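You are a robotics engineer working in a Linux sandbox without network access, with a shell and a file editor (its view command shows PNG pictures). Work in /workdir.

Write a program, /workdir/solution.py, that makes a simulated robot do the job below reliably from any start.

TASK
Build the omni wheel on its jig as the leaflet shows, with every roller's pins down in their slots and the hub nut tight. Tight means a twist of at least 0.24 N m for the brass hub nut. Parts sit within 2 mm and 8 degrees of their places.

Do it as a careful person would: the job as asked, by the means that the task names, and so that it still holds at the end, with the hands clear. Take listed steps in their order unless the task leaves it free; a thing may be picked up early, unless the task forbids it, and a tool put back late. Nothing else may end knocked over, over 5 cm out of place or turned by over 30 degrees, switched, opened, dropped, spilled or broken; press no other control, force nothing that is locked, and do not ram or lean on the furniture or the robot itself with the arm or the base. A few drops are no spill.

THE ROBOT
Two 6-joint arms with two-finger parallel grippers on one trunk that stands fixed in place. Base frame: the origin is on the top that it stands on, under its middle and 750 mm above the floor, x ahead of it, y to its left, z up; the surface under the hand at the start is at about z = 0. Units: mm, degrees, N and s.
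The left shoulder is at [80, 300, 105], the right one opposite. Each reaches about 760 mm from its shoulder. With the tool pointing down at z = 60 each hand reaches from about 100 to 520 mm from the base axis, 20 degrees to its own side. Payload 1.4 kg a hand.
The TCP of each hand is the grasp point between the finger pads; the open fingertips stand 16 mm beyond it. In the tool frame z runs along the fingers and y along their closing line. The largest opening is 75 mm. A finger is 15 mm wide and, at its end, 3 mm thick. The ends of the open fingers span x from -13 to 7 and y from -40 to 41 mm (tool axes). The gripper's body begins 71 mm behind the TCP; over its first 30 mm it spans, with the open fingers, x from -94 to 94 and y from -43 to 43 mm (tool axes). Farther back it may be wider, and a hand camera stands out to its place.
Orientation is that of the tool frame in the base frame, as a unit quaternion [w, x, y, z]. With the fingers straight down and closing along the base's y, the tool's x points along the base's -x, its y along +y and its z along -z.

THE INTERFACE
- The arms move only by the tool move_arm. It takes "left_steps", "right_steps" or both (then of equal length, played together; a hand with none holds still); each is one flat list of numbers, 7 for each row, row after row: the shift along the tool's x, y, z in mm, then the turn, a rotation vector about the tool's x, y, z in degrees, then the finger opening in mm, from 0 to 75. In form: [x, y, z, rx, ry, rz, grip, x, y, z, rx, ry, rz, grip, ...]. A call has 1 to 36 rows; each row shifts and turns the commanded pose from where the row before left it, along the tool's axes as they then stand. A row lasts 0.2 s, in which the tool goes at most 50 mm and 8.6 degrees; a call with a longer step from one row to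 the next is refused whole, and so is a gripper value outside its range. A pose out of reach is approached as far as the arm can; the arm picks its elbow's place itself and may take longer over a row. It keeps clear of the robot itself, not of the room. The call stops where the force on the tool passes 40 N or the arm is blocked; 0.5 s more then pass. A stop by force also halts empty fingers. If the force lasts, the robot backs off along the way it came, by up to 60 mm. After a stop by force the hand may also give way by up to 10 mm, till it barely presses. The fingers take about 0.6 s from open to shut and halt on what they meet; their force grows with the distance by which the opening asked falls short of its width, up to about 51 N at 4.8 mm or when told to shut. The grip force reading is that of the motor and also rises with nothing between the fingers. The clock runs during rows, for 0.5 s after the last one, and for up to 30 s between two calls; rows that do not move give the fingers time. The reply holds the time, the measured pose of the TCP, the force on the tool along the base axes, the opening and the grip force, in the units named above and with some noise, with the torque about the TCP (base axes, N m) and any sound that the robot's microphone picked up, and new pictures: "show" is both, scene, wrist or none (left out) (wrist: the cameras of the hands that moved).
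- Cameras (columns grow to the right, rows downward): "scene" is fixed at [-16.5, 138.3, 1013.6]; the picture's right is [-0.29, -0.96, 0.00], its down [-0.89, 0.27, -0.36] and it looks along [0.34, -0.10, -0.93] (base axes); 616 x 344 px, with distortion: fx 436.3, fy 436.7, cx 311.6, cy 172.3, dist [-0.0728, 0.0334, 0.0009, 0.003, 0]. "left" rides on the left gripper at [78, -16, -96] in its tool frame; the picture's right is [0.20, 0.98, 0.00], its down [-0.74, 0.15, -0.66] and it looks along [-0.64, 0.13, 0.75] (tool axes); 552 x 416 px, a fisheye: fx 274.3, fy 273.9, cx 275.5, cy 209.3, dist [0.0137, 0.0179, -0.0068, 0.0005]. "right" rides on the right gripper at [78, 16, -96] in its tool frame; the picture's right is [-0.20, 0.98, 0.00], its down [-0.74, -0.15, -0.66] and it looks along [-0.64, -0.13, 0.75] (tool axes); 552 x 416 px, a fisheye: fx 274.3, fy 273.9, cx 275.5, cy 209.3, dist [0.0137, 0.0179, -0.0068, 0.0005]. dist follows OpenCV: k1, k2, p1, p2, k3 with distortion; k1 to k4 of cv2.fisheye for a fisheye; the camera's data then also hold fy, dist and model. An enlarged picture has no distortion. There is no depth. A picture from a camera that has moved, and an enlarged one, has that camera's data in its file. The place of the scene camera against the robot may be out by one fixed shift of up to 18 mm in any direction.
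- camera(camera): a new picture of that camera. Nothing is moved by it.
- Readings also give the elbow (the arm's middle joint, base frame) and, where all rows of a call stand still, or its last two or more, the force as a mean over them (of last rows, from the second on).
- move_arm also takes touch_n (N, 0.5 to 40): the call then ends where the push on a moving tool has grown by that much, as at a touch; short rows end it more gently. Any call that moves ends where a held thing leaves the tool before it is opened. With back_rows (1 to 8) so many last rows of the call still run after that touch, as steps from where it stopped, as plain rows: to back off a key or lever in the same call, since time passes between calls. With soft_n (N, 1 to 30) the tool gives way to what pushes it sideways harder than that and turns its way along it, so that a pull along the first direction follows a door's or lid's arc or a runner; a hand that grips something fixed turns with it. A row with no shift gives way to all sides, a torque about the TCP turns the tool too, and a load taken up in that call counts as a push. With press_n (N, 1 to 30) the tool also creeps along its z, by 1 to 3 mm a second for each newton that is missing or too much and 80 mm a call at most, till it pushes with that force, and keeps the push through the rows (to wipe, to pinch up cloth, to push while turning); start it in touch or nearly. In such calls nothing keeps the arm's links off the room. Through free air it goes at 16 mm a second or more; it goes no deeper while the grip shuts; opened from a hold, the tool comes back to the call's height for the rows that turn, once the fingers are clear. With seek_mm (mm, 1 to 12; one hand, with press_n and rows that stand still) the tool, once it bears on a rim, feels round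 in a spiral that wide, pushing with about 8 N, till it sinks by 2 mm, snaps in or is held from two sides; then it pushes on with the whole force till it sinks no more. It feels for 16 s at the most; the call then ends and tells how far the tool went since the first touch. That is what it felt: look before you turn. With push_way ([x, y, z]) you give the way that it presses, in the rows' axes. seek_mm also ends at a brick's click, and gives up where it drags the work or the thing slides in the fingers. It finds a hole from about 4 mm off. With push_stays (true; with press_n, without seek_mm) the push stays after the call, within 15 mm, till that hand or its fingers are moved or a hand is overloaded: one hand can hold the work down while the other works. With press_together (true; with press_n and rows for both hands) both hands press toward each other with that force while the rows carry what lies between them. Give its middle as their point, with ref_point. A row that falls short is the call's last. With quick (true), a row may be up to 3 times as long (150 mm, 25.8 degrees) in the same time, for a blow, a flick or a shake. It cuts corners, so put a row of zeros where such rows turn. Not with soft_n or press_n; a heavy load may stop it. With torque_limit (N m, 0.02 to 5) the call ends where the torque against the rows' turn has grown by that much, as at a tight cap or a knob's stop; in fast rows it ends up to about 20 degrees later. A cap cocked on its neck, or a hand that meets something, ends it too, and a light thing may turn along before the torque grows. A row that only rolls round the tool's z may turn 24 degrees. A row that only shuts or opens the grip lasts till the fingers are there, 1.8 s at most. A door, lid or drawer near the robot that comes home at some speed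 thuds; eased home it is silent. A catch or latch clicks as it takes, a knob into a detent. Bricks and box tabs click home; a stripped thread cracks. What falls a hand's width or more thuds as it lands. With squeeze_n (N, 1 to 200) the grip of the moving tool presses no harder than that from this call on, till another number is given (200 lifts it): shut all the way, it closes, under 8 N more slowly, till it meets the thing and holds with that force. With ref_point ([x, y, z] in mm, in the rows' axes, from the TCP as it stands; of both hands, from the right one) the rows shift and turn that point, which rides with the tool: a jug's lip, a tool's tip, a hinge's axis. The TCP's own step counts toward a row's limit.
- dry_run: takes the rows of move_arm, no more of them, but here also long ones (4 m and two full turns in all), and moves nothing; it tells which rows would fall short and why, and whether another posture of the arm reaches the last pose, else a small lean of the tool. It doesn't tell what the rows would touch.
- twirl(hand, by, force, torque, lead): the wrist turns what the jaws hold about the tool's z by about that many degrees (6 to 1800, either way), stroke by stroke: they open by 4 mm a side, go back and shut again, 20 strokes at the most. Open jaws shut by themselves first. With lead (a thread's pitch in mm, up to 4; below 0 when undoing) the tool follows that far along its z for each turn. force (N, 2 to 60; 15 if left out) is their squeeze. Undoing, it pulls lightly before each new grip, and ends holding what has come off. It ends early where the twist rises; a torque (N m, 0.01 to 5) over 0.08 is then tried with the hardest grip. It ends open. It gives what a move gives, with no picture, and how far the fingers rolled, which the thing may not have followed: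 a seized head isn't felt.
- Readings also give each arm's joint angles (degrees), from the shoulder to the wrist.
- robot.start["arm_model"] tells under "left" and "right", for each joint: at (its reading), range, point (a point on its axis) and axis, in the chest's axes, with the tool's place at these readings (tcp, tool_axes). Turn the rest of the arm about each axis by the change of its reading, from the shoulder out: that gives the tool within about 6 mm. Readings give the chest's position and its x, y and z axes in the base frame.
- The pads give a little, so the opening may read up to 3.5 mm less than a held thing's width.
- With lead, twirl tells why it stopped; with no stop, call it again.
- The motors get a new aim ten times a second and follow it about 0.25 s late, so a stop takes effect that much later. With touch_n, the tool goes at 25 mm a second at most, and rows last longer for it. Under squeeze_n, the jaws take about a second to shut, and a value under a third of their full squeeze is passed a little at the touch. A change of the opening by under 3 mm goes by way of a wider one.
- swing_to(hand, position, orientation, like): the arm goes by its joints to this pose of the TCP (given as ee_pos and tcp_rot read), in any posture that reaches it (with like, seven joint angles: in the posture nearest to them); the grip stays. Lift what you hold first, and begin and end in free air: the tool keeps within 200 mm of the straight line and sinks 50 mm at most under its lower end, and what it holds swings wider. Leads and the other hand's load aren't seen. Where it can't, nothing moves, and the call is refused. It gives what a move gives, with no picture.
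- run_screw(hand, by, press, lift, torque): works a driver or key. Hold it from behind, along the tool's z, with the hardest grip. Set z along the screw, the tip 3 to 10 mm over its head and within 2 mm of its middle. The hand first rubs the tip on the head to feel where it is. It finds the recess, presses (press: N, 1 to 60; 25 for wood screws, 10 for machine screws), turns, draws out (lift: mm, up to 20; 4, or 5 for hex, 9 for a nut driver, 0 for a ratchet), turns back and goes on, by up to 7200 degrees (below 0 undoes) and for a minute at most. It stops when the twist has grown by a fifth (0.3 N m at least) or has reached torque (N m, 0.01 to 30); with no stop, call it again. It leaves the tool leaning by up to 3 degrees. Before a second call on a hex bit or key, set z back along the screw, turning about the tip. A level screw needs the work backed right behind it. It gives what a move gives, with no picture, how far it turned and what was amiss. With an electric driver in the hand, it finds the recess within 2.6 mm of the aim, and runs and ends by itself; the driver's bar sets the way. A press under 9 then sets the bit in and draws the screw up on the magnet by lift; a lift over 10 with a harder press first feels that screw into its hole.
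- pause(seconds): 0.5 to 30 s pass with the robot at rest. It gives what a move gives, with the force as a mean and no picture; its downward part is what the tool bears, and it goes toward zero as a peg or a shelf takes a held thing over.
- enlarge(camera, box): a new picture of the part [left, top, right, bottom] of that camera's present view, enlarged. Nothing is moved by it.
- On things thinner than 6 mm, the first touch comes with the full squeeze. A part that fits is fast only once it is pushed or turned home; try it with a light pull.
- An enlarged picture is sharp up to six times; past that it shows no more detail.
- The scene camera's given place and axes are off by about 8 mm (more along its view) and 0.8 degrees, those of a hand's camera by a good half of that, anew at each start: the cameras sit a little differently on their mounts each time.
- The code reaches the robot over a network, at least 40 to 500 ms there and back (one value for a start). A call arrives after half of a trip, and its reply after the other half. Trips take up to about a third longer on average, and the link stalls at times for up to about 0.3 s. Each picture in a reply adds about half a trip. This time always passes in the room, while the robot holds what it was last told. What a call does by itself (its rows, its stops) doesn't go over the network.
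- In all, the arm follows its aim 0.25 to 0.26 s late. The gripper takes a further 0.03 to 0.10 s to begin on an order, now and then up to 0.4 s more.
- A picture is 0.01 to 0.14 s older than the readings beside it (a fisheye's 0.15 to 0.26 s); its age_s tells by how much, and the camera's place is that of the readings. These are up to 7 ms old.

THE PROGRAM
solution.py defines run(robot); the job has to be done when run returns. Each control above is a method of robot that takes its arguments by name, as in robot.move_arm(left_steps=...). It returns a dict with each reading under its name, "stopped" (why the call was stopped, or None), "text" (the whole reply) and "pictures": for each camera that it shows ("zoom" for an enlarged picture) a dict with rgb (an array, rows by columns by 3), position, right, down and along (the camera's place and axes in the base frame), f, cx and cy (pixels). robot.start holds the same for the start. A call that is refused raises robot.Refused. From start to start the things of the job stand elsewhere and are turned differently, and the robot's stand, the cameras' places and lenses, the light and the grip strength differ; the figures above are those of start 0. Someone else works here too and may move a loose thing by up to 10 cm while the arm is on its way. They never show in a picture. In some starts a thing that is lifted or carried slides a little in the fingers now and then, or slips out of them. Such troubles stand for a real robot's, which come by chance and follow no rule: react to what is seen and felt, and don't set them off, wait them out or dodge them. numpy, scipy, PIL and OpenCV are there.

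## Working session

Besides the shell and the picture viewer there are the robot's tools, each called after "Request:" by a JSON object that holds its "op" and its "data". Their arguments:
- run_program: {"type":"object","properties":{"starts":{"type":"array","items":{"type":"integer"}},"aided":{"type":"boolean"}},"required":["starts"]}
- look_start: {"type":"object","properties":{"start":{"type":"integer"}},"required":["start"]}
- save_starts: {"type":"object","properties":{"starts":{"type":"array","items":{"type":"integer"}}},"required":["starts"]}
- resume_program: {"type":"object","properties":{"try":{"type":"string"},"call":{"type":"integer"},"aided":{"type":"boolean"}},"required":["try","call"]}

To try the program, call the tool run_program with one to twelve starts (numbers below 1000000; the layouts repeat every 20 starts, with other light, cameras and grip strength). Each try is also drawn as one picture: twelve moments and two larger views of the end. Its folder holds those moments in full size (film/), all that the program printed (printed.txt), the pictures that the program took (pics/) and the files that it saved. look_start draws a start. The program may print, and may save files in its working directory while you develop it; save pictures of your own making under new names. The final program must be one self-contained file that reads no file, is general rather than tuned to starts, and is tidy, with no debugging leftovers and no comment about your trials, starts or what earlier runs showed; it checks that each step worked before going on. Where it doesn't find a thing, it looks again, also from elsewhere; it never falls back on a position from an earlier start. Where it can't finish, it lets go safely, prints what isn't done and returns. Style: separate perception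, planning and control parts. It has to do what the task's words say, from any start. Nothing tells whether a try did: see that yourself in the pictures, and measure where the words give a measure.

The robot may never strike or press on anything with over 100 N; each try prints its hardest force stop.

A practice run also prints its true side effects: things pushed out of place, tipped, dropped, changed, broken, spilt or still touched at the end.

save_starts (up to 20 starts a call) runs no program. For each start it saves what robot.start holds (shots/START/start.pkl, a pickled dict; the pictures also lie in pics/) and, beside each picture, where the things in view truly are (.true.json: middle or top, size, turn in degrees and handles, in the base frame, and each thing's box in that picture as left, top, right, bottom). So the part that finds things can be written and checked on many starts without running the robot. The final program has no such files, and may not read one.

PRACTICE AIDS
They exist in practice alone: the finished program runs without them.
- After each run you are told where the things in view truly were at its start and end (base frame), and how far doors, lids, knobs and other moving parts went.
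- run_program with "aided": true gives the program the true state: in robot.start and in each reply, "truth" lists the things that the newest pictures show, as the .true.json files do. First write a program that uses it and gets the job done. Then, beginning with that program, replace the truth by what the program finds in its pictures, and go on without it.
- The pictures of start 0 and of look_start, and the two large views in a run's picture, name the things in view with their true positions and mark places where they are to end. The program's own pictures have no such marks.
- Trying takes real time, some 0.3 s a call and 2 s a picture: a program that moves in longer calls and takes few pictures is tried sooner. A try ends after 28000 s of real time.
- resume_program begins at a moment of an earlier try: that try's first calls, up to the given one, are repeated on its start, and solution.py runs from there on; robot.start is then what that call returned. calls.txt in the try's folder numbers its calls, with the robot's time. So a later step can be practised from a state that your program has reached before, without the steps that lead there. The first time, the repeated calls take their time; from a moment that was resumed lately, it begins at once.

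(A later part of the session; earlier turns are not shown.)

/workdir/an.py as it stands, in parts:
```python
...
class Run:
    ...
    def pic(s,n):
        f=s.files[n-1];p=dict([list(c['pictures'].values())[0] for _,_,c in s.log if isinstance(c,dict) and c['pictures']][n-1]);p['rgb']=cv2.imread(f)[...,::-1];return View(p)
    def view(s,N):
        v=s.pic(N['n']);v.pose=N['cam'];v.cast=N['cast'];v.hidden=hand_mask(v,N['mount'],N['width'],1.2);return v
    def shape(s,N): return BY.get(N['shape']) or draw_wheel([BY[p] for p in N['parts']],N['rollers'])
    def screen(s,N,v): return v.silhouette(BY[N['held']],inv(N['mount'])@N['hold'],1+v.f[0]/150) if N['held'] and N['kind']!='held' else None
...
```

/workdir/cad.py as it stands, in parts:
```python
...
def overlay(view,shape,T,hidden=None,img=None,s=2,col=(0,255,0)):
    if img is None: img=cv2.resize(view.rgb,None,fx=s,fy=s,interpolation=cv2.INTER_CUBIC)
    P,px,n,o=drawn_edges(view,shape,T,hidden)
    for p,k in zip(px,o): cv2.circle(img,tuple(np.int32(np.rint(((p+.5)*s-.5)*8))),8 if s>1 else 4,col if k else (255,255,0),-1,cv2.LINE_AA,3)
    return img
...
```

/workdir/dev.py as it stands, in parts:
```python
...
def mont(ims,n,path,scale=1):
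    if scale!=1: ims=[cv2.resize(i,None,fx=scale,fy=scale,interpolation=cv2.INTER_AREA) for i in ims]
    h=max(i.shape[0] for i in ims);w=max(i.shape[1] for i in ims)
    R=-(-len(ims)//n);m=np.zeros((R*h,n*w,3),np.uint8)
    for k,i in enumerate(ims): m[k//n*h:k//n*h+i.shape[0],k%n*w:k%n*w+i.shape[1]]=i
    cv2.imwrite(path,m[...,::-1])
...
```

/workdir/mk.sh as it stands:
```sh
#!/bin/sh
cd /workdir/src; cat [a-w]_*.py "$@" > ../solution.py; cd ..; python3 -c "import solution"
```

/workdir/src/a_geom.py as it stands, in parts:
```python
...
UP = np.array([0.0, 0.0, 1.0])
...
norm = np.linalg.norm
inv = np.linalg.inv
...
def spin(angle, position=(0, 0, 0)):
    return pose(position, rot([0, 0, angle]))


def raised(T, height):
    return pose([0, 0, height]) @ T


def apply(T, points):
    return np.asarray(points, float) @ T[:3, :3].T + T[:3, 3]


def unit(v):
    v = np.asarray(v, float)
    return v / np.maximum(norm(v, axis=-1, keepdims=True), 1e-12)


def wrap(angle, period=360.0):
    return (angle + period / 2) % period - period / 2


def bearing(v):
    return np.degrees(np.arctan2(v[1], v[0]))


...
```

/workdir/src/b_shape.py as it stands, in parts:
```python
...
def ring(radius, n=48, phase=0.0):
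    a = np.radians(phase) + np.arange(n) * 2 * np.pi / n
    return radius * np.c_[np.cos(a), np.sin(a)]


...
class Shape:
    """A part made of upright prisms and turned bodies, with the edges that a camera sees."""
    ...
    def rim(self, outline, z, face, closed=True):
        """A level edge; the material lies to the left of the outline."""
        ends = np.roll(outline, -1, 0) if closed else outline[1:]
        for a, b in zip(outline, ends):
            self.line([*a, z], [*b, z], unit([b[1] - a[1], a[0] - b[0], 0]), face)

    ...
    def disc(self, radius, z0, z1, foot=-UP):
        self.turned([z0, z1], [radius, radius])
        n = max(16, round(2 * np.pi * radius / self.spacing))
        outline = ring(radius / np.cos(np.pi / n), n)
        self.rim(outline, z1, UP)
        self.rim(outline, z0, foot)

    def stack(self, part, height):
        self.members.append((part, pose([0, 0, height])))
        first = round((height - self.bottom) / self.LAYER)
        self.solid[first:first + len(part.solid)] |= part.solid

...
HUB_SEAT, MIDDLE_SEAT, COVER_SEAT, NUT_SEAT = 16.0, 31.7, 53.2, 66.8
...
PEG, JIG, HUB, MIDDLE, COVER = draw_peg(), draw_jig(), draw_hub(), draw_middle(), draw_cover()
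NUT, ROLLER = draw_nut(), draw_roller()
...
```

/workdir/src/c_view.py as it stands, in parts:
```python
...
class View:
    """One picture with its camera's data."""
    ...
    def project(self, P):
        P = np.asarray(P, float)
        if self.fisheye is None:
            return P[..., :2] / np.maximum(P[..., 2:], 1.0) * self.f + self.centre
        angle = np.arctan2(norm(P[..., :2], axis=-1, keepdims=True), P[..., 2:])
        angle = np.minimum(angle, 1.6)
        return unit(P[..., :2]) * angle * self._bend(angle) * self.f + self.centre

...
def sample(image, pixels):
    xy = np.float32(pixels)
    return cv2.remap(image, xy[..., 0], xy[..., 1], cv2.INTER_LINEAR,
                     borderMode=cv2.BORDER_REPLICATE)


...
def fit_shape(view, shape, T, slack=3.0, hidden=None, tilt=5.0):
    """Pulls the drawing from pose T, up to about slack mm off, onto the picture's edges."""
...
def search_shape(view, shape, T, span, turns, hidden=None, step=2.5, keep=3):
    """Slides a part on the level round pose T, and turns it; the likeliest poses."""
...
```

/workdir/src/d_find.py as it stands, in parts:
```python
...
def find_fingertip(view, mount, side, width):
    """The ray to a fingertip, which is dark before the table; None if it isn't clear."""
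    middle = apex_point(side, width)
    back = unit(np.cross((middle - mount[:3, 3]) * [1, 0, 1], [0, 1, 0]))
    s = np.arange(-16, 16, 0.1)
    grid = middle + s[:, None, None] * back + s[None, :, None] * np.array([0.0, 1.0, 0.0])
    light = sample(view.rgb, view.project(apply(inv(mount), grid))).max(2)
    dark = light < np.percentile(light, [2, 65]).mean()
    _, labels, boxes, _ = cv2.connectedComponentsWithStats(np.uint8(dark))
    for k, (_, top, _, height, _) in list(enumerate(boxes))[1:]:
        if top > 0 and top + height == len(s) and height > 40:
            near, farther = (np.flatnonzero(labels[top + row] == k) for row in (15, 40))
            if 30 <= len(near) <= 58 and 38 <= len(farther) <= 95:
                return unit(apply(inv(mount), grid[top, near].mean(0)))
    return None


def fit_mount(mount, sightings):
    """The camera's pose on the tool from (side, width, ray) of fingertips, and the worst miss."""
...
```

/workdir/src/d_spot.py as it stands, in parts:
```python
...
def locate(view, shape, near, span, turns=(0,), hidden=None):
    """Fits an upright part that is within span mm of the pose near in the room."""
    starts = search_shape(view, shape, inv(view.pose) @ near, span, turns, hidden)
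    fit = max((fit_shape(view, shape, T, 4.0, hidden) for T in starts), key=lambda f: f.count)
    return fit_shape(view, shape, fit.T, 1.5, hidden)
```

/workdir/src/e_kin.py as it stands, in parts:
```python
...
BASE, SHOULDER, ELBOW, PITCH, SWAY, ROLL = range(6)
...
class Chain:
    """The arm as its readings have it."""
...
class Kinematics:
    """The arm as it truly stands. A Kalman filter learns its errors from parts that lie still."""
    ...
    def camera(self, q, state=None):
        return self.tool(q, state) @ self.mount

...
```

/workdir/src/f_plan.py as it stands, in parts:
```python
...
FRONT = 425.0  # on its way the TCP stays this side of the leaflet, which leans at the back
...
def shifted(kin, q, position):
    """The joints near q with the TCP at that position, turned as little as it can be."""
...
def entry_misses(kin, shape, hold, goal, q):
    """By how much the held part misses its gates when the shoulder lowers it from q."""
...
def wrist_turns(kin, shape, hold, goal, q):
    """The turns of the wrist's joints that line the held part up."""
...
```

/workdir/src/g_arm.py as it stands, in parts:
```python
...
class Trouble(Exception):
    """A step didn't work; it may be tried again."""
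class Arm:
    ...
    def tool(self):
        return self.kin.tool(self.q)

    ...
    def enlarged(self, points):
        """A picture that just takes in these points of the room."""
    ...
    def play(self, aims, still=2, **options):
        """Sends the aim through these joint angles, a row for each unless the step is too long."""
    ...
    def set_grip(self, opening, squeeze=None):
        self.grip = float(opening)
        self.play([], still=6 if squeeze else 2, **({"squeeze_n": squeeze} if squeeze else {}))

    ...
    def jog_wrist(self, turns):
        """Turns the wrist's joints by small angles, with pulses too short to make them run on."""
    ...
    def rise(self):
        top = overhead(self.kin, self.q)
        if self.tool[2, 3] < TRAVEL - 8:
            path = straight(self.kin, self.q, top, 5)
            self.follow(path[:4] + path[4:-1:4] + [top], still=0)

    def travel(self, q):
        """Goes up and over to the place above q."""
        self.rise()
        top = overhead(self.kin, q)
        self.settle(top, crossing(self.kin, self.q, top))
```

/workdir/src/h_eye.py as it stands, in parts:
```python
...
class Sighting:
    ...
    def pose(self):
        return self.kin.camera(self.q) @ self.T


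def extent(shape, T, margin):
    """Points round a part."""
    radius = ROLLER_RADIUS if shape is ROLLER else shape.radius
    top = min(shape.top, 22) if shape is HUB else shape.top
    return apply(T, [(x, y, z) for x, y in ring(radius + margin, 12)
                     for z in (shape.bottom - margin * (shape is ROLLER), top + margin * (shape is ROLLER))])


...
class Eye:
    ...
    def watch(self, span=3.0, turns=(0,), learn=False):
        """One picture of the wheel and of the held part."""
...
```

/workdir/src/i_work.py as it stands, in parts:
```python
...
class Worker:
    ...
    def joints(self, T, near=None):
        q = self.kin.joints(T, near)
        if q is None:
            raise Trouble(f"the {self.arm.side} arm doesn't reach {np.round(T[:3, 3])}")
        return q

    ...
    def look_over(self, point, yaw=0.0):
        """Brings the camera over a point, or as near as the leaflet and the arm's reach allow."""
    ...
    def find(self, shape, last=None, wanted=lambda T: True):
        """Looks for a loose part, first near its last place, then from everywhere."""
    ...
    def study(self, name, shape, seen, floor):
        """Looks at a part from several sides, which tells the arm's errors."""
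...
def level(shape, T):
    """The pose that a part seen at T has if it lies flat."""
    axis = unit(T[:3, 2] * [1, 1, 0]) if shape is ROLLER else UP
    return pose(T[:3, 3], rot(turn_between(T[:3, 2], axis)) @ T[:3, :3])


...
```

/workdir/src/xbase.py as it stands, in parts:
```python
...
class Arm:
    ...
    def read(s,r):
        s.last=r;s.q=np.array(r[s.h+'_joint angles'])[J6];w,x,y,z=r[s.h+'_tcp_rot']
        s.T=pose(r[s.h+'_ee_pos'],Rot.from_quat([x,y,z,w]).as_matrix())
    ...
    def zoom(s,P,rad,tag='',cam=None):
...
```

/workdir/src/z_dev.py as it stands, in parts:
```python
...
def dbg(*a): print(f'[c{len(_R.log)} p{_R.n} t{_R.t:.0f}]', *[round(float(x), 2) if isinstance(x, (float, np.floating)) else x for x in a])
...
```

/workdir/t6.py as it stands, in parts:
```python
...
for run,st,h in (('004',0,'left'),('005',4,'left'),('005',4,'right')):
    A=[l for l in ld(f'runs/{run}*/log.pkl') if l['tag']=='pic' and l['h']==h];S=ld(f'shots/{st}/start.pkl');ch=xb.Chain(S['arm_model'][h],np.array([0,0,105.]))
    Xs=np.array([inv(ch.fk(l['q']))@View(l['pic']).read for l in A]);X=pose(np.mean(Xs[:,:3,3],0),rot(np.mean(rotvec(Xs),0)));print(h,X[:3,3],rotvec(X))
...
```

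View /workdir/v/a.png

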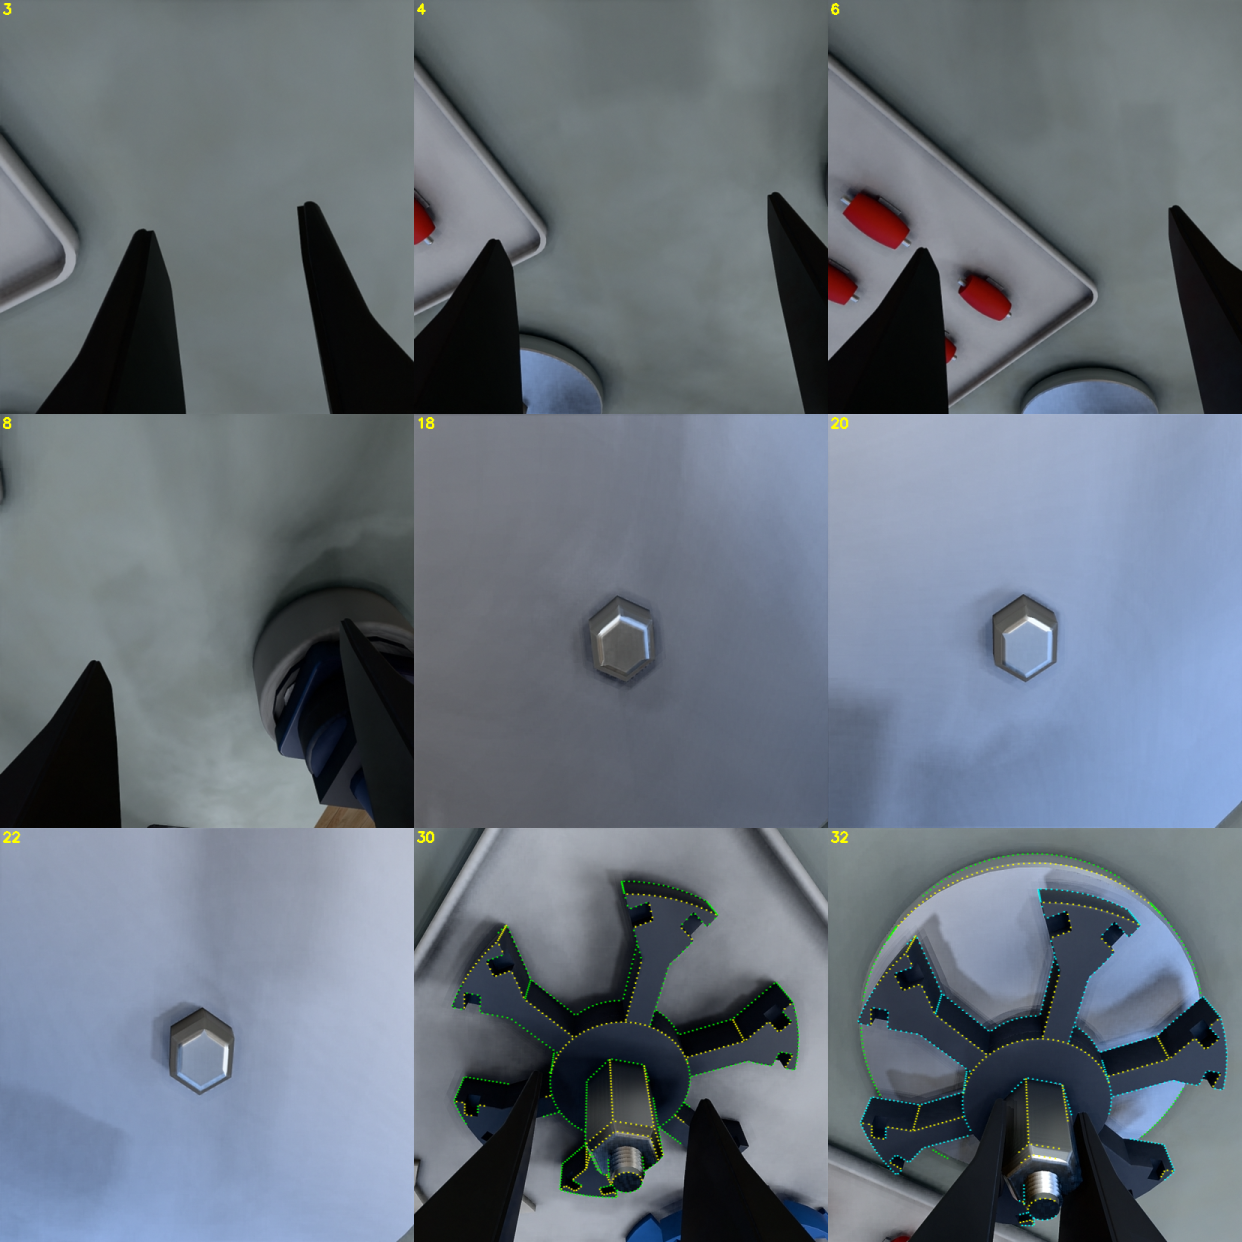

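```bash
cd /workdir && cat > t12.py <<'E'
from an import *
r=Run('008*');ch=Chain(r.start['arm_model']['left'],np.array(r.start['chest position']));last=r.notes[-1];K=Kinematics(ch,last['mount']);K.state=last['state']
ims=[]
for N in r.notes:
    if N['kind']=='peg':
        v=r.view(N);v.pose=K.camera(N['q']);J=level(JIG,v.pose@N['T']);J=pose(J[:3,3])
        out=[]
        for T in search_shape(v,PEG,inv(v.pose)@J,3,np.arange(0,60,5),step=.5):
            f=fit_shape(v,PEG,T,.7,tilt=.05);f=fit_shape(v,PEG,f.T,.4,tilt=.05);out.append(f);W=v.pose@f.T;print(N['n'],f.support,f.count,W[:3,3],J[:3,3],wrap(bearing(W[:3,0]),60))
        ims.append(overlay(v,PEG,out[0].T,s=3)[600:1100,600:1100])
J=pose([273.6,58.0,0.3])
for n in (19,21,32):
    N=[N for N in r.notes if N['n']==n][-1];v=r.view(N);v.pose=K.camera(N['q'])
    a=np.radians(np.arange(0,360,.72))+np.arctan2(*(v.pose[1::-1,3]-J[1::-1,3]));rr=np.arange(56,66,.02)
    P=np.stack([rr[:,None]*np.cos(a),rr[:,None]*np.sin(a),16+0*rr[:,None]*a],-1)
    im=sample(v.rgb,v.project(apply(inv(v.pose)@J,P))).copy();im[::50,::4]=(0,255,0);im[275,::2]=(255,0,0);ims.append(im);print(apply(inv(J),v.pose[:3,3]))
mont(ims,3,'v/a.png')
E
python3 t12.py
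```

```text
18 0.8391608391608392 173 [272.38  59.13   2.28] [271.99  59.08   0.13] -4.0161710337125385
18 0.7395833333333334 196 [272.45  58.3   -0.03] [271.99  59.08   0.13] -1.1194361974005602
18 0.4166666666666667 107 [271.57  58.88   0.99] [271.99  59.08   0.13] 5.617590691548813
20 0.8461538461538461 179 [272.36  58.63   2.09] [273.08  58.62  -0.39] -4.051745557545132
20 0.8041958041958042 170 [272.49  58.59   1.62] [273.08  58.62  -0.39] -3.758358572447957
20 0.5921787709497207 155 [273.24  58.45  -1.13] [273.08  58.62  -0.39] -8.861040539397976
22 0.7552447552447552 178 [272.26  58.85   1.84] [272.65  59.25  -0.64] -3.4965535554070186
22 0.7762237762237763 181 [272.25  58.83   1.94] [272.65  59.25  -0.64] -3.5032096153435965
22 0.5027932960893855 135 [272.98  59.67  -2.81] [272.65  59.25  -0.64] -10.950883275707469
[-57.14  17.78 230.26]
[-42.79 -35.   231.83]
[-56.05  69.82 162.02]
```

View /workdir/v/a.png

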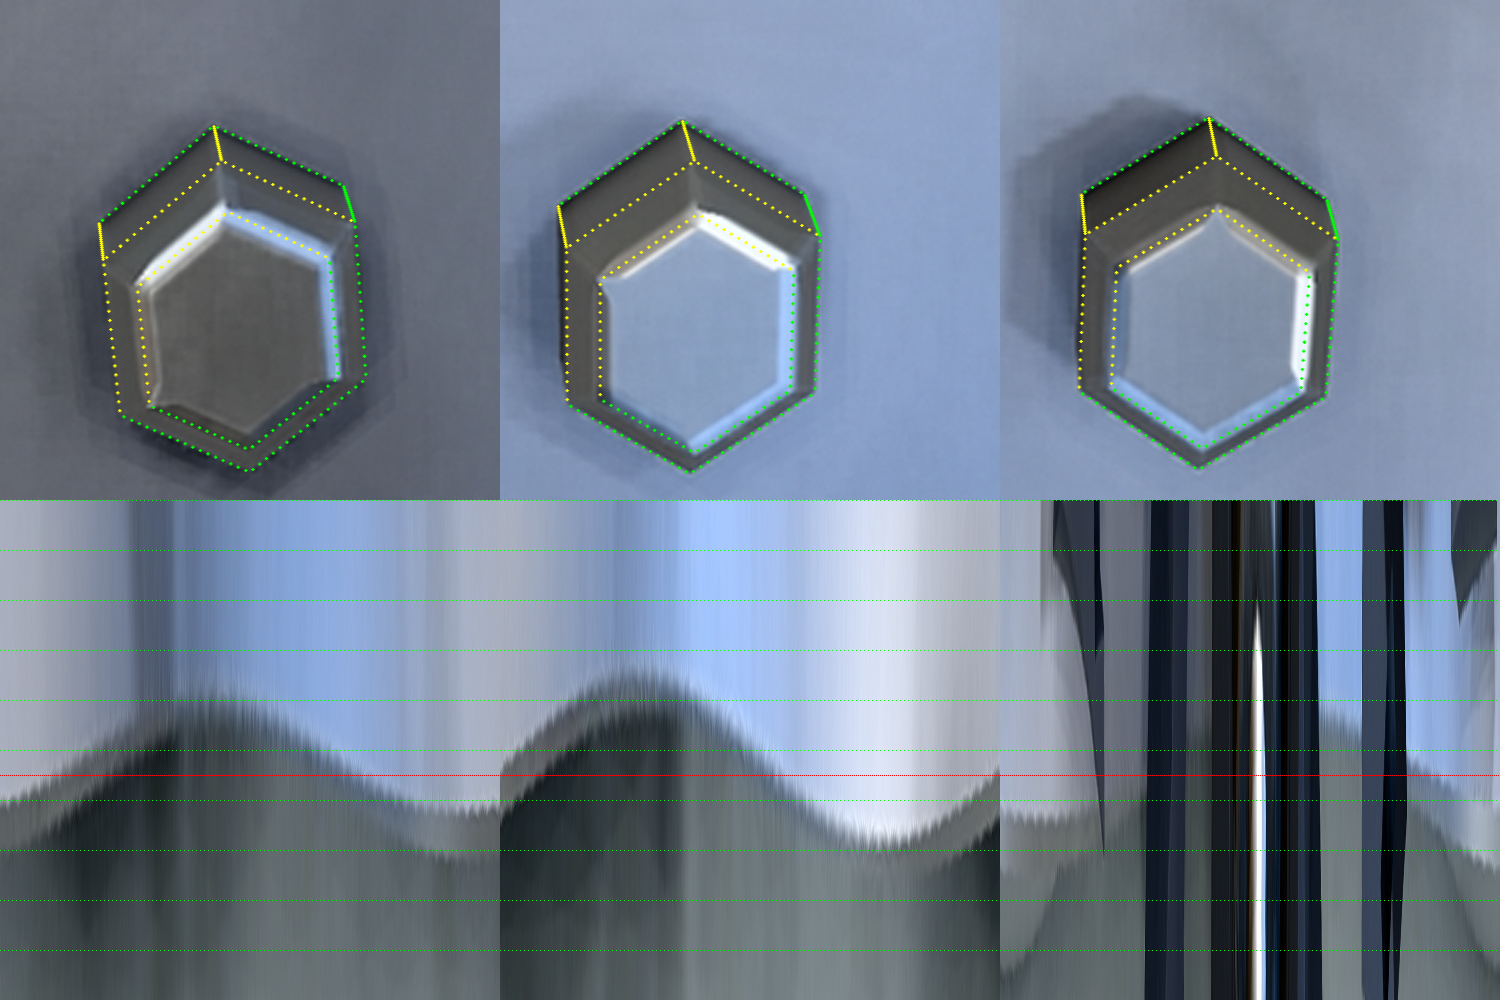

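```bash
cd /workdir && cat > ed.py <<'E'
def sub(f,*pairs):
    import glob
    f=glob.glob(f'/workdir/src/{f}*.py')[0];s=open(f).read()
    for a,b in zip(pairs[::2],pairs[1::2]):
        if isinstance(a,tuple):
            assert s.count(a[0])==1,(a[0],s.count(a[0]));i=s.index(a[0]);j=s.index(a[1],i+1) if a[1] else len(s);s=s[:i]+b+s[j:]
        else:
            assert s.count(a)==1,(a,s.count(a));s=s.replace(a,b)
    open(f,'w').write(s)
E
python3 - <<'E'
from ed import sub
sub('b_','''    shape = Shape(0, 16, 61.5, period=0)
    shape.disc(61.5, 0, HUB_SEAT)''','''    shape = Shape(0, 16, 62.0, period=0)
    shape.disc(62.0, 0.8, HUB_SEAT - 0.8)
    shape.rim(ring(61.15, 250), HUB_SEAT, UP)''')
sub('d_spot','def locate(view, shape, near, span, turns=(0,), hidden=None):','def locate(view, shape, near, span, turns=(0,), hidden=None, tilt=5.0):',
 '4.0, hidden)','4.0, hidden, tilt)','1.5, hidden)','1.5, hidden, tilt)')
sub('g_',('    JOG_GAIN,','\n'),'    JOG_GAIN, JOG_LEAST = 0.45, np.array([0.03, 0.04, 0.2])',
 "        self.wrist_ways = ways[PITCH:]\n","","        self.wrist_ways = np.zeros(3)\n","",
 ('        for way in (1, -1):\n            self.lag','\n\n'),'''        change = 0.6 * np.clip(self.aim - self.q - (aim - q), -1, 1)
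        for way in (1, -1):  # a load shifts both lags of a lifting joint; elsewhere it's friction
            self.lag[way] += change * np.where(ways == way, 1, [-1, 0.5, 0.5, 0.5, -0.5, -1])''',
 ('    def jog_wrist','    def relax'),'''    def jog_wrist(self, turns):
        """Turns the wrist's joints by small angles, with a pulse too short to make them run on."""
        turns = np.clip(turns, -0.5, 0.5) * (abs(turns) > self.JOG_LEAST)
        before, rest = self.q, self.q + (self.lag[1] + self.lag[-1]) / 2
        kick = np.sign(turns) * np.where(turns > 0, self.breakaway[1], self.breakaway[-1])
        self.play([rest + np.r_[0, 0, 0, pulse]
                   for pulse in (0 * turns, kick + turns / self.JOG_GAIN, turns)], still=1)
        short = np.sign(turns) * (turns - (self.q - before)[PITCH:])
        dbg('    tap', turns, self.q - before, kick)
        for way in (1, -1):
            change = np.clip(0.5 * short / self.JOG_GAIN, -0.3, 0.3) * (way * turns > 0)
            self.breakaway[way] = np.clip(self.breakaway[way] + change, 0.3, 2.5)

''')
sub('h_','''        fit = locate(view, shape, near, span, turns if shape.period else (0,), self.screen(view))''',
'''        tilt = 0.3 if self.practised and shape is not ROLLER and not shape.period else 5.0
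        fit = locate(view, shape, level(shape, near), span, turns if shape.period else (0,),
                     self.screen(view), tilt)''',
'        self.wheel_seen = None\n','        self.wheel_seen = None\n        self.practised = False  # whether the arm\'s errors have been learnt\n',
('    def peg_scores',None),'''    def peg_bearing(self):
        jig = level(JIG, self.wheel_seen.pose)
        view = self.arm.enlarged(extent(PEG, raised(jig, 8), 0))
        hidden = self.screen(view)
        starts = search_shape(view, PEG, inv(view.pose) @ jig, 3, np.arange(0, 60, 5), hidden, 0.5)
        fit = max((fit_shape(view, PEG, T, 0.7, hidden, 0.05) for T in starts), key=lambda f: f.support)
        fit = fit_shape(view, PEG, fit.T, 0.4, hidden, 0.05)
        dbg('peg', fit.support, fit.count, wrap(bearing((view.pose @ fit.T)[:3, 0]), 60))
        return bearing((view.pose @ fit.T)[:3, 0]) if fit.support > 0.5 and fit.count > 70 else None

''')
sub('i_',('            tips = []','        if arm.finger_margin'),'''            tips, mount = [], self.kin.mount
            for opening in (22, 75):
                arm.set_grip(opening)
                corners = [(x, side * (opening / 2 + 30), 14) for x in (-25, 35) for side in (-1, 1)]
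                view = arm.enlarged(apply(arm.tool @ self.kin.mount @ inv(mount), corners))
                rays = {side: find_fingertip(view, mount, side, arm.width) for side in (-1, 1)}
                tips += [(side, arm.width, ray) for side, ray in rays.items() if ray is not None]
                if len(tips) < 2:
                    break
                mount, miss = fit_mount(self.kin.mount, tips)
                dbg(arm.side, 'mount', len(tips), miss, (mount - self.kin.mount)[:3, 3])
            if len(tips) == 4 and miss < 0.4:
                self.kin.mount, arm.finger_margin = mount, 1.2
                return
''','''        if arm.finger_margin > 2:
            raise''','        raise',
"        dbg('state', self.kin.state[:18])\n","        self.eye.practised = True\n        dbg('state', self.kin.state[:18], self.arm.lag)\n",
'''                arm.jog_wrist(wrist_turns(kin, shape, eye.hold, goal, arm.q))
''','''                for _ in range(5):
                    arm.jog_wrist(wrist_turns(kin, shape, eye.hold, goal, arm.q))
                    if (abs(entry_misses(kin, shape, eye.hold, goal, arm.q)) < 0.8 * entry.tolerance).all():
                        break
''',
'    # --- taking\n','''    def find_peg(self):
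        """Turns the wheel's frame to the peg, once two sides agree on its bearing."""
        eye, found = self.eye, []
        for yaw in (-40, 35, 0, -75, 75, 15):
            self.look_over(eye.wheel_seen.pose[:3, 3], yaw)
            eye.watch(12, learn=True)
            angle = eye.peg_bearing()
            if angle is not None:
                gaps = [wrap(other - angle, 60) for other in found]
                found.append(angle)
                if gaps and abs(min(gaps, key=abs)) < 2:
                    turn = angle + min(gaps, key=abs) / 2 - bearing(eye.wheel_seen.pose[:3, 0])
                    eye.wheel_seen.T = eye.wheel_seen.T @ spin(turn)
                    return
        raise Trouble("the jig's peg can't be made out")

    # --- taking
''')
sub('x5',('    jig=L.find','    def plate'),'''    hub=L.study('hub',HUB,L.find(HUB),(0,4))
    L.eye.wheel_seen=L.find(JIG,np.array([280.,100,0]));L.find_peg()
''')
E
./mk.sh x5.py z_dev.py
```

```text
(no output)
```

Request:
{"op": "run_program", "data": {"starts": [0], "aided": true}}

```text
start 0: the program ran to its end; ended at 46 s after 24 calls; force stops 0; side effects: none; picture: runs/009_start0/film.png
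truly, at the start (base frame, mm): steel wheel jig middle [292.0, 58.0, 13.0], turned -4.0 degrees; grey hub plate middle [244.0, 321.0, 34.0], turned -94.0 degrees; blue middle plate middle [306.0, 449.0, 15.0], turned -80.0 degrees; white cover plate middle [386.0, 315.0, 11.0], turned -104.0 degrees; red roller middle [253.0, -103.0, 14.0], turned -177.0 degrees; red roller middle [257.0, -184.0, 14.0], turned -177.0 degrees; red roller middle [261.0, -266.0, 14.0], turned -177.0 degrees; red roller middle [315.0, -100.0, 14.0], turned -177.0 degrees; red roller middle [319.0, -182.0, 14.0], turned -177.0 degrees; red roller middle [323.0, -263.0, 14.0], turned -177.0 degrees; red roller middle [377.0, -97.0, 14.0], turned -177.0 degrees; red roller middle [381.0, -179.0, 14.0], turned -177.0 degrees; red roller middle [385.0, -261.0, 14.0], turned -177.0 degrees; red roller middle [439.0, -94.0, 14.0], turned -177.0 degrees; red roller middle [443.0, -176.0, 14.0], turned -177.0 degrees; red roller middle [447.0, -258.0, 14.0], turned -177.0 degrees
truly, at the end (base frame, mm): steel wheel jig middle [292.0, 58.0, 13.0], turned -4.0 degrees; grey hub plate middle [244.0, 321.0, 34.0], turned -94.0 degrees; blue middle plate middle [306.0, 449.0, 15.0], turned -80.0 degrees; white cover plate middle [386.0, 315.0, 11.0], turned -104.0 degrees; red roller middle [253.0, -103.0, 14.0], turned -177.0 degrees; red roller middle [257.0, -184.0, 14.0], turned -177.0 degrees; red roller middle [261.0, -266.0, 14.0], turned -177.0 degrees; red roller middle [315.0, -100.0, 14.0], turned -177.0 degrees; red roller middle [319.0, -182.0, 14.0], turned -177.0 degrees; red roller middle [323.0, -263.0, 14.0], turned -177.0 degrees; red roller middle [377.0, -97.0, 14.0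], turned -177.0 degrees; red roller middle [381.0, -179.0, 14.0], turned -177.0 degrees; red roller middle [385.0, -261.0, 14.0], turned -177.0 degrees; red roller middle [439.0, -94.0, 14.0], turned -177.0 degrees; red roller middle [443.0, -176.0, 14.0], turned -177.0 degrees; red roller middle [447.0, -258.0, 14.0], turned -177.0 degrees
```

```bash
cd /workdir; d=$(ls -d runs/* | tail -1); echo $d; wc $d/printed.txt; grep -v '  see\|  held\|tap\|take miss' $d/printed.txt | cut -c1-200 | head -120
```

```text
runs/009_start0
  14   66 3535 runs/009_start0/printed.txt
[c10 p3 t14] right mount 2 0.05 [-8.52 -1.32  8.79]
[c12 p4 t17] right mount 3 0.09 [-8.1  -1.64  8.19]
Traceback (most recent call last):
  File "solution.py", line 1576, in run
    try: _run(_R)
         ~~~~^^^^
  File "solution.py", line 1522, in run
    R.find_own_fingers();R.park();L.find_own_fingers()
    ~~~~~~~~~~~~~~~~~~^^
  File "solution.py", line 1343, in find_own_fingers
    raise Trouble(f"the {arm.side} camera doesn't make out the fingertips")
<run_path>.Trouble: the right camera doesn't make out the fingertips

                                                                                                                                                                                                        
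```

```bash
cd /workdir && python3 an.py 009* 3 4 5 6 7 8 9 2>&1 | tail -1; python3 an.py 009* 3 4 5 6 7 8 8; python3 -c "
from an import *
r=Run('009*');print([(k,c['pictures']['zoom']['f']) for n,k,c in r.log if n=='enlarge'])
im=cv2.imread('v/a.png');cv2.imwrite('v/a.png',cv2.resize(im[:828],None,fx=.7,fy=.7))"
```

```text
IndexError: list index out of range
[({'camera': 'right', 'box': [174, 107, 352, 229]}, 782.1), ({'camera': 'right', 'box': [121, 88, 421, 234]}, 424.4), ({'camera': 'right', 'box': [174, 107, 352, 229]}, 782.1), ({'camera': 'right', 'box': [174, 107, 352, 229]}, 782.1), ({'camera': 'right', 'box': [174, 107, 352, 229]}, 782.1), ({'camera': 'right', 'box': [174, 107, 352, 229]}, 782.1)]
```

View /workdir/v/a.png

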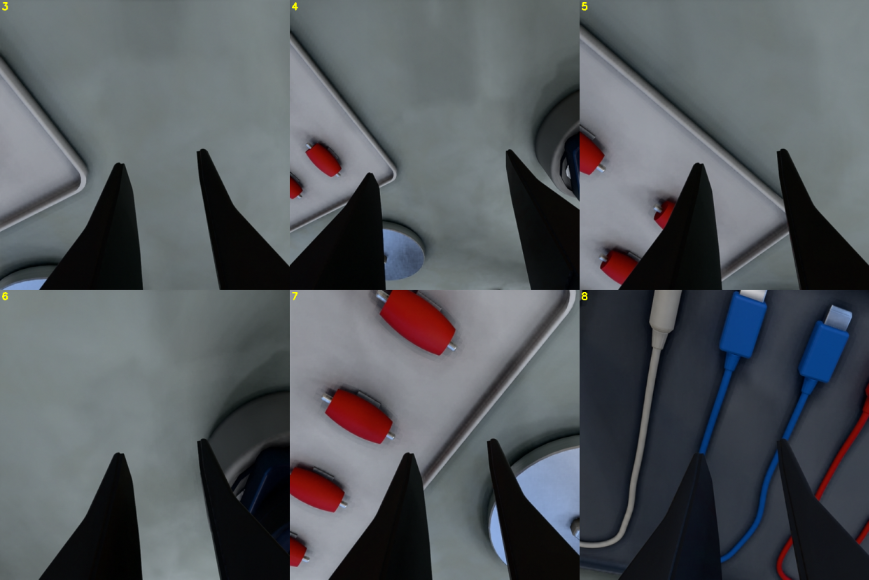

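```bash
cd /workdir && python3 - <<'E'
from an import *
src=open('src/d_find.py').read().replace("            if 30 <=","            print('   ',side,top,len(near),len(farther),np.percentile(light,[2,65]),end='')\n            if 30 <=");exec(src)
r=Run('009*');ch=Chain(r.start['arm_model']['right'],np.array(r.start['chest position']));m=inv(ch.home_tool)@r.pic(2).read
for n in (3,4,5,6,7):
    for s in (-1,1): find_fingertip(r.pic(n),m,s,75 if n==4 else 22)
    print()
for st in (1,2,5,7,8,14,15,17):
  S=ld(f'shots/{st}/start.pkl')
  for side,ns in (('left',(0,1)),('right',(2,3))):
    ch=Chain(S['arm_model'][side],np.array(S['chest position']));m=inv(ch.home_tool)@View(S['pictures'][side]).read
    for n,w in zip(ns,(75,22)):
        f=sorted(glob.glob(f'runs/007_start{st}/pics/*zoom.png'))[n];p=json.load(open(f[:-3]+'json'));p['rgb']=cv2.imread(f)[...,::-1]
        for s in (-1,1): find_fingertip(View(p),m,s,w)
    print()
E
```

```text
    -1 134 42 64 [  6. 121.]    1 137 36 46 [  6. 127.]
    -1 131 49 114 [  6. 149.]    1 139 40 59 [  7. 126.]
    -1 134 43 64 [  5. 149.]    1 101 13 37 [  6. 123.]
    -1 134 43 64 [  6. 132.]
    -1 88 18 40 [  8. 141.]    1 137 37 118 [  9. 110.]
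    -1 105 37 55 [ 13. 105.]    1 100 48 80 [ 13. 141.]    -1 104 35 44 [ 14. 128.]    1 102 41 62 [ 17. 147.]
    -1 120 46 78 [  8. 109.]    1 122 36 54 [10. 88.]    -1 121 39 61 [ 11. 121.]    1 122 34 44 [ 11. 107.]
    -1 66 41 61 [ 13. 100.]    1 54 49 83 [ 13. 138.]    -1 62 36 45 [ 12. 115.]    1 58 42 64 [ 15. 123.]
    -1 180 46 77 [ 12. 145.]    1 177 38 54 [ 15. 117.]    -1 178 40 61 [ 12. 137.]    1 178 35 44 [ 12. 131.]
    -1 189 38 55 [ 12. 126.]    1 193 45 75 [ 11. 134.]    -1 191 34 43 [10. 97.]    1 191 38 58 [ 13. 106.]
    -1 140 45 75 [  7. 170.]    1 139 38 57 [ 10. 109.]    -1 139 38 57 [  8. 156.]    1 139 34 42 [  9. 111.]
    -1 162 40 61 [13. 97.]    1 164 46 74 [ 17. 136.]    -1 163 35 45 [ 11. 106.]    1 163 39 56 [ 18. 114.]
    -1 141 47 79 [ 22. 156.]    1 143 37 55 [ 24. 132.]    -1 142 40 62 [ 20. 140.]    1 143 34 43 [ 21. 132.]
    -1 153 36 50 [ 23. 125.]    1 156 46 78 [ 17. 145.]    -1 154 34 42 [ 20. 120.]    1 155 40 60 [ 21. 113.]
    -1 129 45 76 [ 10. 152.]    1 128 38 56 [ 11. 103.]    -1 47 7 11 [ 9. 98.]    1 128 33 42 [ 10. 101.]
    -1 132 37 55 [ 15. 105.]    1 130 47 80 [ 11. 151.]    -1 132 36 45 [ 14. 119.]    1 131 41 62 [ 13. 127.]
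    -1 128 46 79 [ 11. 152.]    1 128 37 54 [ 13. 121.]    -1 127 39 60 [ 10. 131.]    1 127 34 43 [ 10. 119.]
    -1 120 39 56 [18. 99.]    1 122 50 84 [ 23. 130.]    -1 121 36 46 [ 18. 117.]    1 121 42 64 [ 23. 118.]
    -1 47 13 34 [ 25. 180.]    1 102 39 57 [ 33. 118.]    -1 16 8 14 [ 28. 121.]    1 103 36 46 [ 31. 122.]
    -1 153 37 54 [ 14. 101.]    1 157 45 77 [  9. 138.]    1 156 40 59 [ 23. 112.]
    -1 163 46 78 [ 18. 203.]    1 159 35 51 [ 18. 171.]    -1 162 39 61 [ 14. 175.]    1 161 35 44 [ 15. 160.]
```

```bash
cd /workdir && python3 - <<'E'
from ed import sub
sub('d_find',('    dark = light <','    return None'),'''    black, table = np.percentile(light, [2, 65])
    for share in (0.45, 0.32, 0.22, 0.14):
        dark = np.uint8(light < black + share * (table - black))
        _, labels, boxes, _ = cv2.connectedComponentsWithStats(dark)
        for k, (_, top, _, height, _) in list(enumerate(boxes))[1:]:
            if top > 0 and top + height == len(s) and height > 40:
                near, farther = (np.flatnonzero(labels[top + row] == k) for row in (15, 40))
                if 30 <= len(near) <= 58 and 38 <= len(farther) <= 95:
                    return unit(apply(inv(mount), grid[top, near].mean(0)))
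''')
sub('i_','len(tips) == 4 and miss < 0.4','len(tips) >= 3 and miss < 0.3','(260, 85, 30), (300, 50), (200, -60)','(180, 85), (300, 50), (250, 10), (250, 65, 30)')
E
./mk.sh x5.py z_dev.py; cat > show.sh <<'E'
#!/bin/sh
cd /workdir; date; d=$(ls -d runs/${1:-*} | tail -1); echo $d; grep -v "${2:-  see\|  held\|tap\|take miss}" $d/printed.txt | cut -c1-190 | grep -v '^ *$'
E
chmod +x show.sh
```

```text
(no output)
```

Request:
{"op": "run_program", "data": {"starts": [0], "aided": true}}

```text
start 0: the program ran to its end; ended at 147 s after 66 calls; force stops 0; side effects: none; picture: runs/010_start0/film.png
truly, at the start (base frame, mm): steel wheel jig middle [292.0, 58.0, 13.0], turned -4.0 degrees; grey hub plate middle [244.0, 321.0, 34.0], turned -94.0 degrees; blue middle plate middle [306.0, 449.0, 15.0], turned -80.0 degrees; white cover plate middle [386.0, 315.0, 11.0], turned -104.0 degrees; red roller middle [253.0, -103.0, 14.0], turned -177.0 degrees; red roller middle [257.0, -184.0, 14.0], turned -177.0 degrees; red roller middle [261.0, -266.0, 14.0], turned -177.0 degrees; red roller middle [315.0, -100.0, 14.0], turned -177.0 degrees; red roller middle [319.0, -182.0, 14.0], turned -177.0 degrees; red roller middle [323.0, -263.0, 14.0], turned -177.0 degrees; red roller middle [377.0, -97.0, 14.0], turned -177.0 degrees; red roller middle [381.0, -179.0, 14.0], turned -177.0 degrees; red roller middle [385.0, -261.0, 14.0], turned -177.0 degrees; red roller middle [439.0, -94.0, 14.0], turned -177.0 degrees; red roller middle [443.0, -176.0, 14.0], turned -177.0 degrees; red roller middle [447.0, -258.0, 14.0], turned -177.0 degrees
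truly, at the end (base frame, mm): steel wheel jig middle [292.0, 58.0, 13.0], turned -4.0 degrees; grey hub plate middle [292.0, 58.0, 46.0], turned 176.0 degrees; blue middle plate middle [306.0, 449.0, 15.0], turned -80.0 degrees; white cover plate middle [386.0, 315.0, 11.0], turned -104.0 degrees; red roller middle [253.0, -103.0, 14.0], turned -177.0 degrees; red roller middle [257.0, -184.0, 14.0], turned -177.0 degrees; red roller middle [261.0, -266.0, 14.0], turned -177.0 degrees; red roller middle [315.0, -100.0, 14.0], turned -177.0 degrees; red roller middle [319.0, -182.0, 14.0], turned -177.0 degrees; red roller middle [323.0, -263.0, 14.0], turned -177.0 degrees; red roller middle [377.0, -97.0, 14.0], turned -177.0 degrees; red roller middle [381.0, -179.0, 14.0], turned -177.0 degrees; red roller middle [385.0, -261.0, 14.0], turned -177.0 degrees; red roller middle [439.0, -94.0, 14.0], turned -177.0 degrees; red roller middle [443.0, -176.0, 14.0], turned -177.0 degrees; red roller middle [447.0, -258.0, 14.0], turned -177.0 degrees
```

```bash
cd /workdir && ./show.sh | head -130
```

```text
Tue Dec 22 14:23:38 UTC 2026
runs/010_start0
[c10 p3 t14] right mount 2 0.05 [-8.52 -1.36  8.79]
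[c12 p4 t16] right mount 4 0.09 [-8.13 -1.92  8.25]
[c17 p5 t34] left mount 2 0.05 [ 0.89 -7.42 -0.37]
[c19 p6 t36] left mount 4 0.17 [-0.06 -7.57  1.14]
[c28 p11 t64] state [ 0.01  0.13  1.1   2.75 -0.11  0.32 -0.01  0.13  0.06 -0.11 -0.72 -1.07  1.02  0.5   0.25 -0.06 -0.21 -0.03] {1: array([0.51, 0.9 , 0.53, 0.86, 0.71, 0.47]), -1: array([
[c35 p15 t81] peg 0.97 207 -3.98
[c38 p17 t89] peg 0.85 189 -3.54
[c48 p21 t110] gripped 22.4 37.8 [-2.79  0.   38.61]
[c52 p22 t120] line up [ 1.1   8.87 -0.41] dz 63.74 tilt 0.94
[c54 p23 t124] line up [-2.79 -1.22  0.02] dz -1.3 tilt 0.36
[c56 p24 t127] line up [-0.37 -0.58  0.22] dz -1.29 tilt 0.37
[c57 p24 t130] caught? 7.12
[c58 p24 t132] down? 0.58
[c59 p25 t132] LOWERED the grey hub plate 0.77 [0.25 0.16 0.77]
[c65 p27 t140] PLACED [-0.55 -2.21 -0.35]
Traceback (most recent call last):
  File "solution.py", line 1578, in run
    try: _run(_R)
         ~~~~^^^^
  File "solution.py", line 1545, in run
    plate(HUB,hub);rollers(0);plate(MIDDLE,L.find(MIDDLE));plate(COVER,L.find(COVER))
                   ~~~~~~~^^^
  File "solution.py", line 1535, in rollers
    w=L.eye.wheel_seen.pose;R.look_over(w[:3,3]);R.eye.wheel_seen=R.study('wheel',wheel.shape,R.eye.measure(wheel.shape,w,35,(-8,-4,0,4,8)),(0,0))
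                            ~~~~~~~~~~~^^^^^^^^^
  File "solution.py", line 1356, in look_over
    self.arm.travel(self.joints(T))
                    ~~~~~~~~~~~^^^
  File "solution.py", line 1320, in joints
    raise Trouble(f"the {self.arm.side} arm doesn't reach {np.round(T[:3, 3])}")
<run_path>.Trouble: the right arm doesn't reach [270.  52. 135.]
```

```bash
cd /workdir && ./show.sh '010*' zzz | tail -42 | head -31;  python3 an.py 010* 22 23 26
```

```text
[c40 p18 t95]   see the grey hub plate 0.94 1026 [227.09 321.56   2.96] d [-0.45  0.34 -0.  ] tilt 0.05 yaw 25.79
[c40 p18 t95] take miss [  0.07  -0.43 -92.71]
[c42 p19 t99]   see the grey hub plate 0.92 879 [226.02 321.19   3.05] d [-0.94 -0.44  0.37] tilt 0.04 yaw 25.76
[c42 p19 t99] take miss [ -0.8    0.03 -21.53]
[c44 p20 t102]   see the grey hub plate 0.93 804 [226.74 321.33   3.19] d [0.13 0.15 0.  ] tilt 0.06 yaw 25.58
[c44 p20 t102] take miss [ 1.34  0.7  -0.1 ]
[c46 p21 t105]   see the grey hub plate 0.93 806 [226.63 321.05   3.  ] d [-0.18 -0.27 -0.17] tilt 0.07 yaw 25.6
[c46 p21 t105] take miss [0.92 1.53 0.36]
[c48 p21 t110] gripped 22.4 37.8 [-2.79  0.   38.61]
[c52 p22 t120]   held 0.95 687 [-2.69 -0.06 38.5 ] [  0.56  -0.01 -57.3 ] d [ 0.1  -0.06 -0.11] w 22.4
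[c52 p22 t120]   see the jig 0.8 273 [273.12  57.74  -0.29] d [ 0.34  0.34 -0.04] tilt 0.22 yaw 56.16
[c52 p22 t120] line up [ 1.1   8.87 -0.41] dz 63.74 tilt 0.94
[c54 p23 t124]   held 0.95 689 [-2.68 -0.06 38.48] [  0.56  -0.02 -57.3 ] d [ 0.01  0.   -0.02] w 22.4
[c54 p23 t124]   see the jig 0.75 269 [272.7   57.66  -0.06] d [-0.2  -0.12  0.15] tilt 0.26 yaw 55.88
[c54 p23 t124] line up [-2.79 -1.22  0.02] dz -1.3 tilt 0.36
[c56 p24 t127]   held 0.95 692 [-2.68 -0.05 38.49] [  0.55  -0.02 -57.3 ] d [-0.    0.01  0.01] w 22.4
[c56 p24 t127]   see the jig 0.78 273 [272.67  57.77   0.31] d [0.01 0.04 0.37] tilt 0.22 yaw 55.89
[c56 p24 t127] line up [-0.37 -0.58  0.22] dz -1.29 tilt 0.37
[c57 p24 t130] caught? 7.12
[c58 p24 t132] down? 0.58
[c59 p25 t132]   held 0.93 681 [-2.7  -0.05 38.51] [  0.57   0.01 -57.3 ] d [-0.02 -0.    0.02] w 22.4
[c59 p25 t132]   see the jig 0.76 262 [272.89  57.69   0.1 ] d [ 0.22 -0.08 -0.21] tilt 0.28 yaw 55.89
[c59 p25 t132] LOWERED the grey hub plate 0.77 [0.25 0.16 0.77]
[c64 p26 t140]   see wheel 0.8 1251 [274.8   57.58   0.75] d [ 1.91 -0.12  0.65] tilt 0.59 yaw 56.25
[c65 p27 t140]   see the grey hub plate 0.92 988 [274.51  56.74  16.08] d [ 1.51 -1.71 -0.35] tilt 0.55 yaw 55.48
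[c65 p27 t140] PLACED [-0.55 -2.21 -0.35]
Traceback (most recent call last):
  File "solution.py", line 1578, in run
    try: _run(_R)
         ~~~~^^^^
  File "solution.py", line 1545, in run
```

View /workdir/v/a.png

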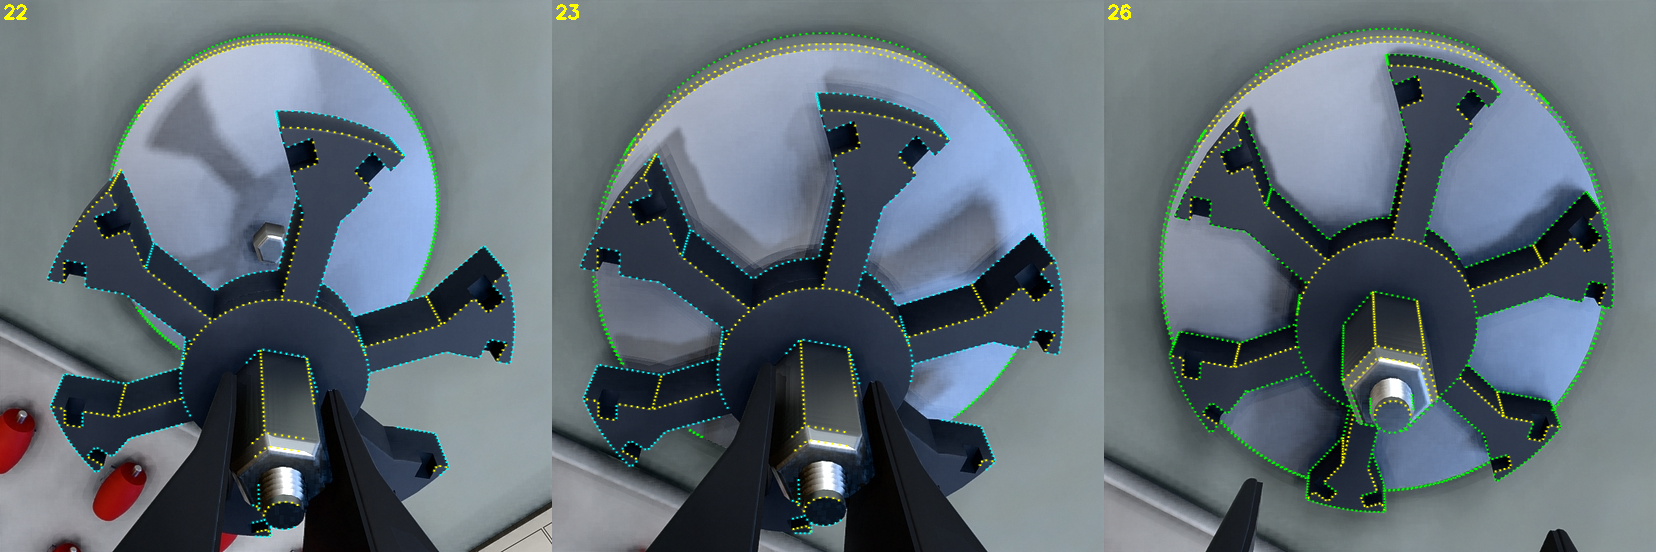

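```bash
cd /workdir && python3 - <<'E'
from ed import sub
from an import Run
r=Run('010*');print([list(c) for n,k,c in r.log if n=='enlarge'][0])
sub('g_',"        change = 0.6 * np.clip","        dbg('    settle', self.side, len(via), self.q - q, self.aim - self.q, (self.tool - self.kin.tool(q))[:3, 3])\n        change = 0.6 * np.clip")
sub('i_','''        T[:2, 3] += unit(way) * np.clip(norm(way), 130, 410) - way
        T[0, 3] = min(T[0, 3], FRONT - 25)
        self.arm.travel(self.joints(T))''','''        near, far = (T[:3, 3] + np.r_[unit(way) * np.clip(norm(way), 130, reach) - way, 0]
                     for reach in (350, 440))
        far[0] = min(far[0], FRONT - 25)
        self.arm.travel(shifted(self.kin, self.joints(pose(near, T[:3, :3])), far))''')
sub('x5','L.arm.rise();wheel.parts','L.arm.travel(L.arm.q);wheel.parts','L.arm.rise();v=','L.arm.travel(L.arm.q);v=')
sub('f_','''        q = np.clip(q + np.linalg.solve(J.T @ J + 0.05 * np.eye(6), J.T @ miss),
                    kin.chain.low + 2, kin.chain.high - 2)''','''        step = np.linalg.solve(J.T @ J + 0.05 * np.eye(6), J.T @ miss)
        J[:, ((q <= low) & (step < 0)) | ((q >= high) & (step > 0))] = 0
        q = np.clip(q + np.linalg.solve(J.T @ J + 0.05 * np.eye(6), J.T @ miss), low, high)''',
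'''    for _ in range(4):
        J = kin''','''    low, high = np.minimum(q, kin.chain.low + [5, 5, 11, 5, 5, 5]), np.maximum(q, kin.chain.high - 4)
    for _ in range(5):
        J = kin''')
E
./mk.sh x5.py z_dev.py; sed -i 's/take miss/take miss\\|settle/' show.sh
```

```text
['stopped', 'text', '2.85 times; it has an f, cx and cy of its own', 'truth', 'pictures']
```

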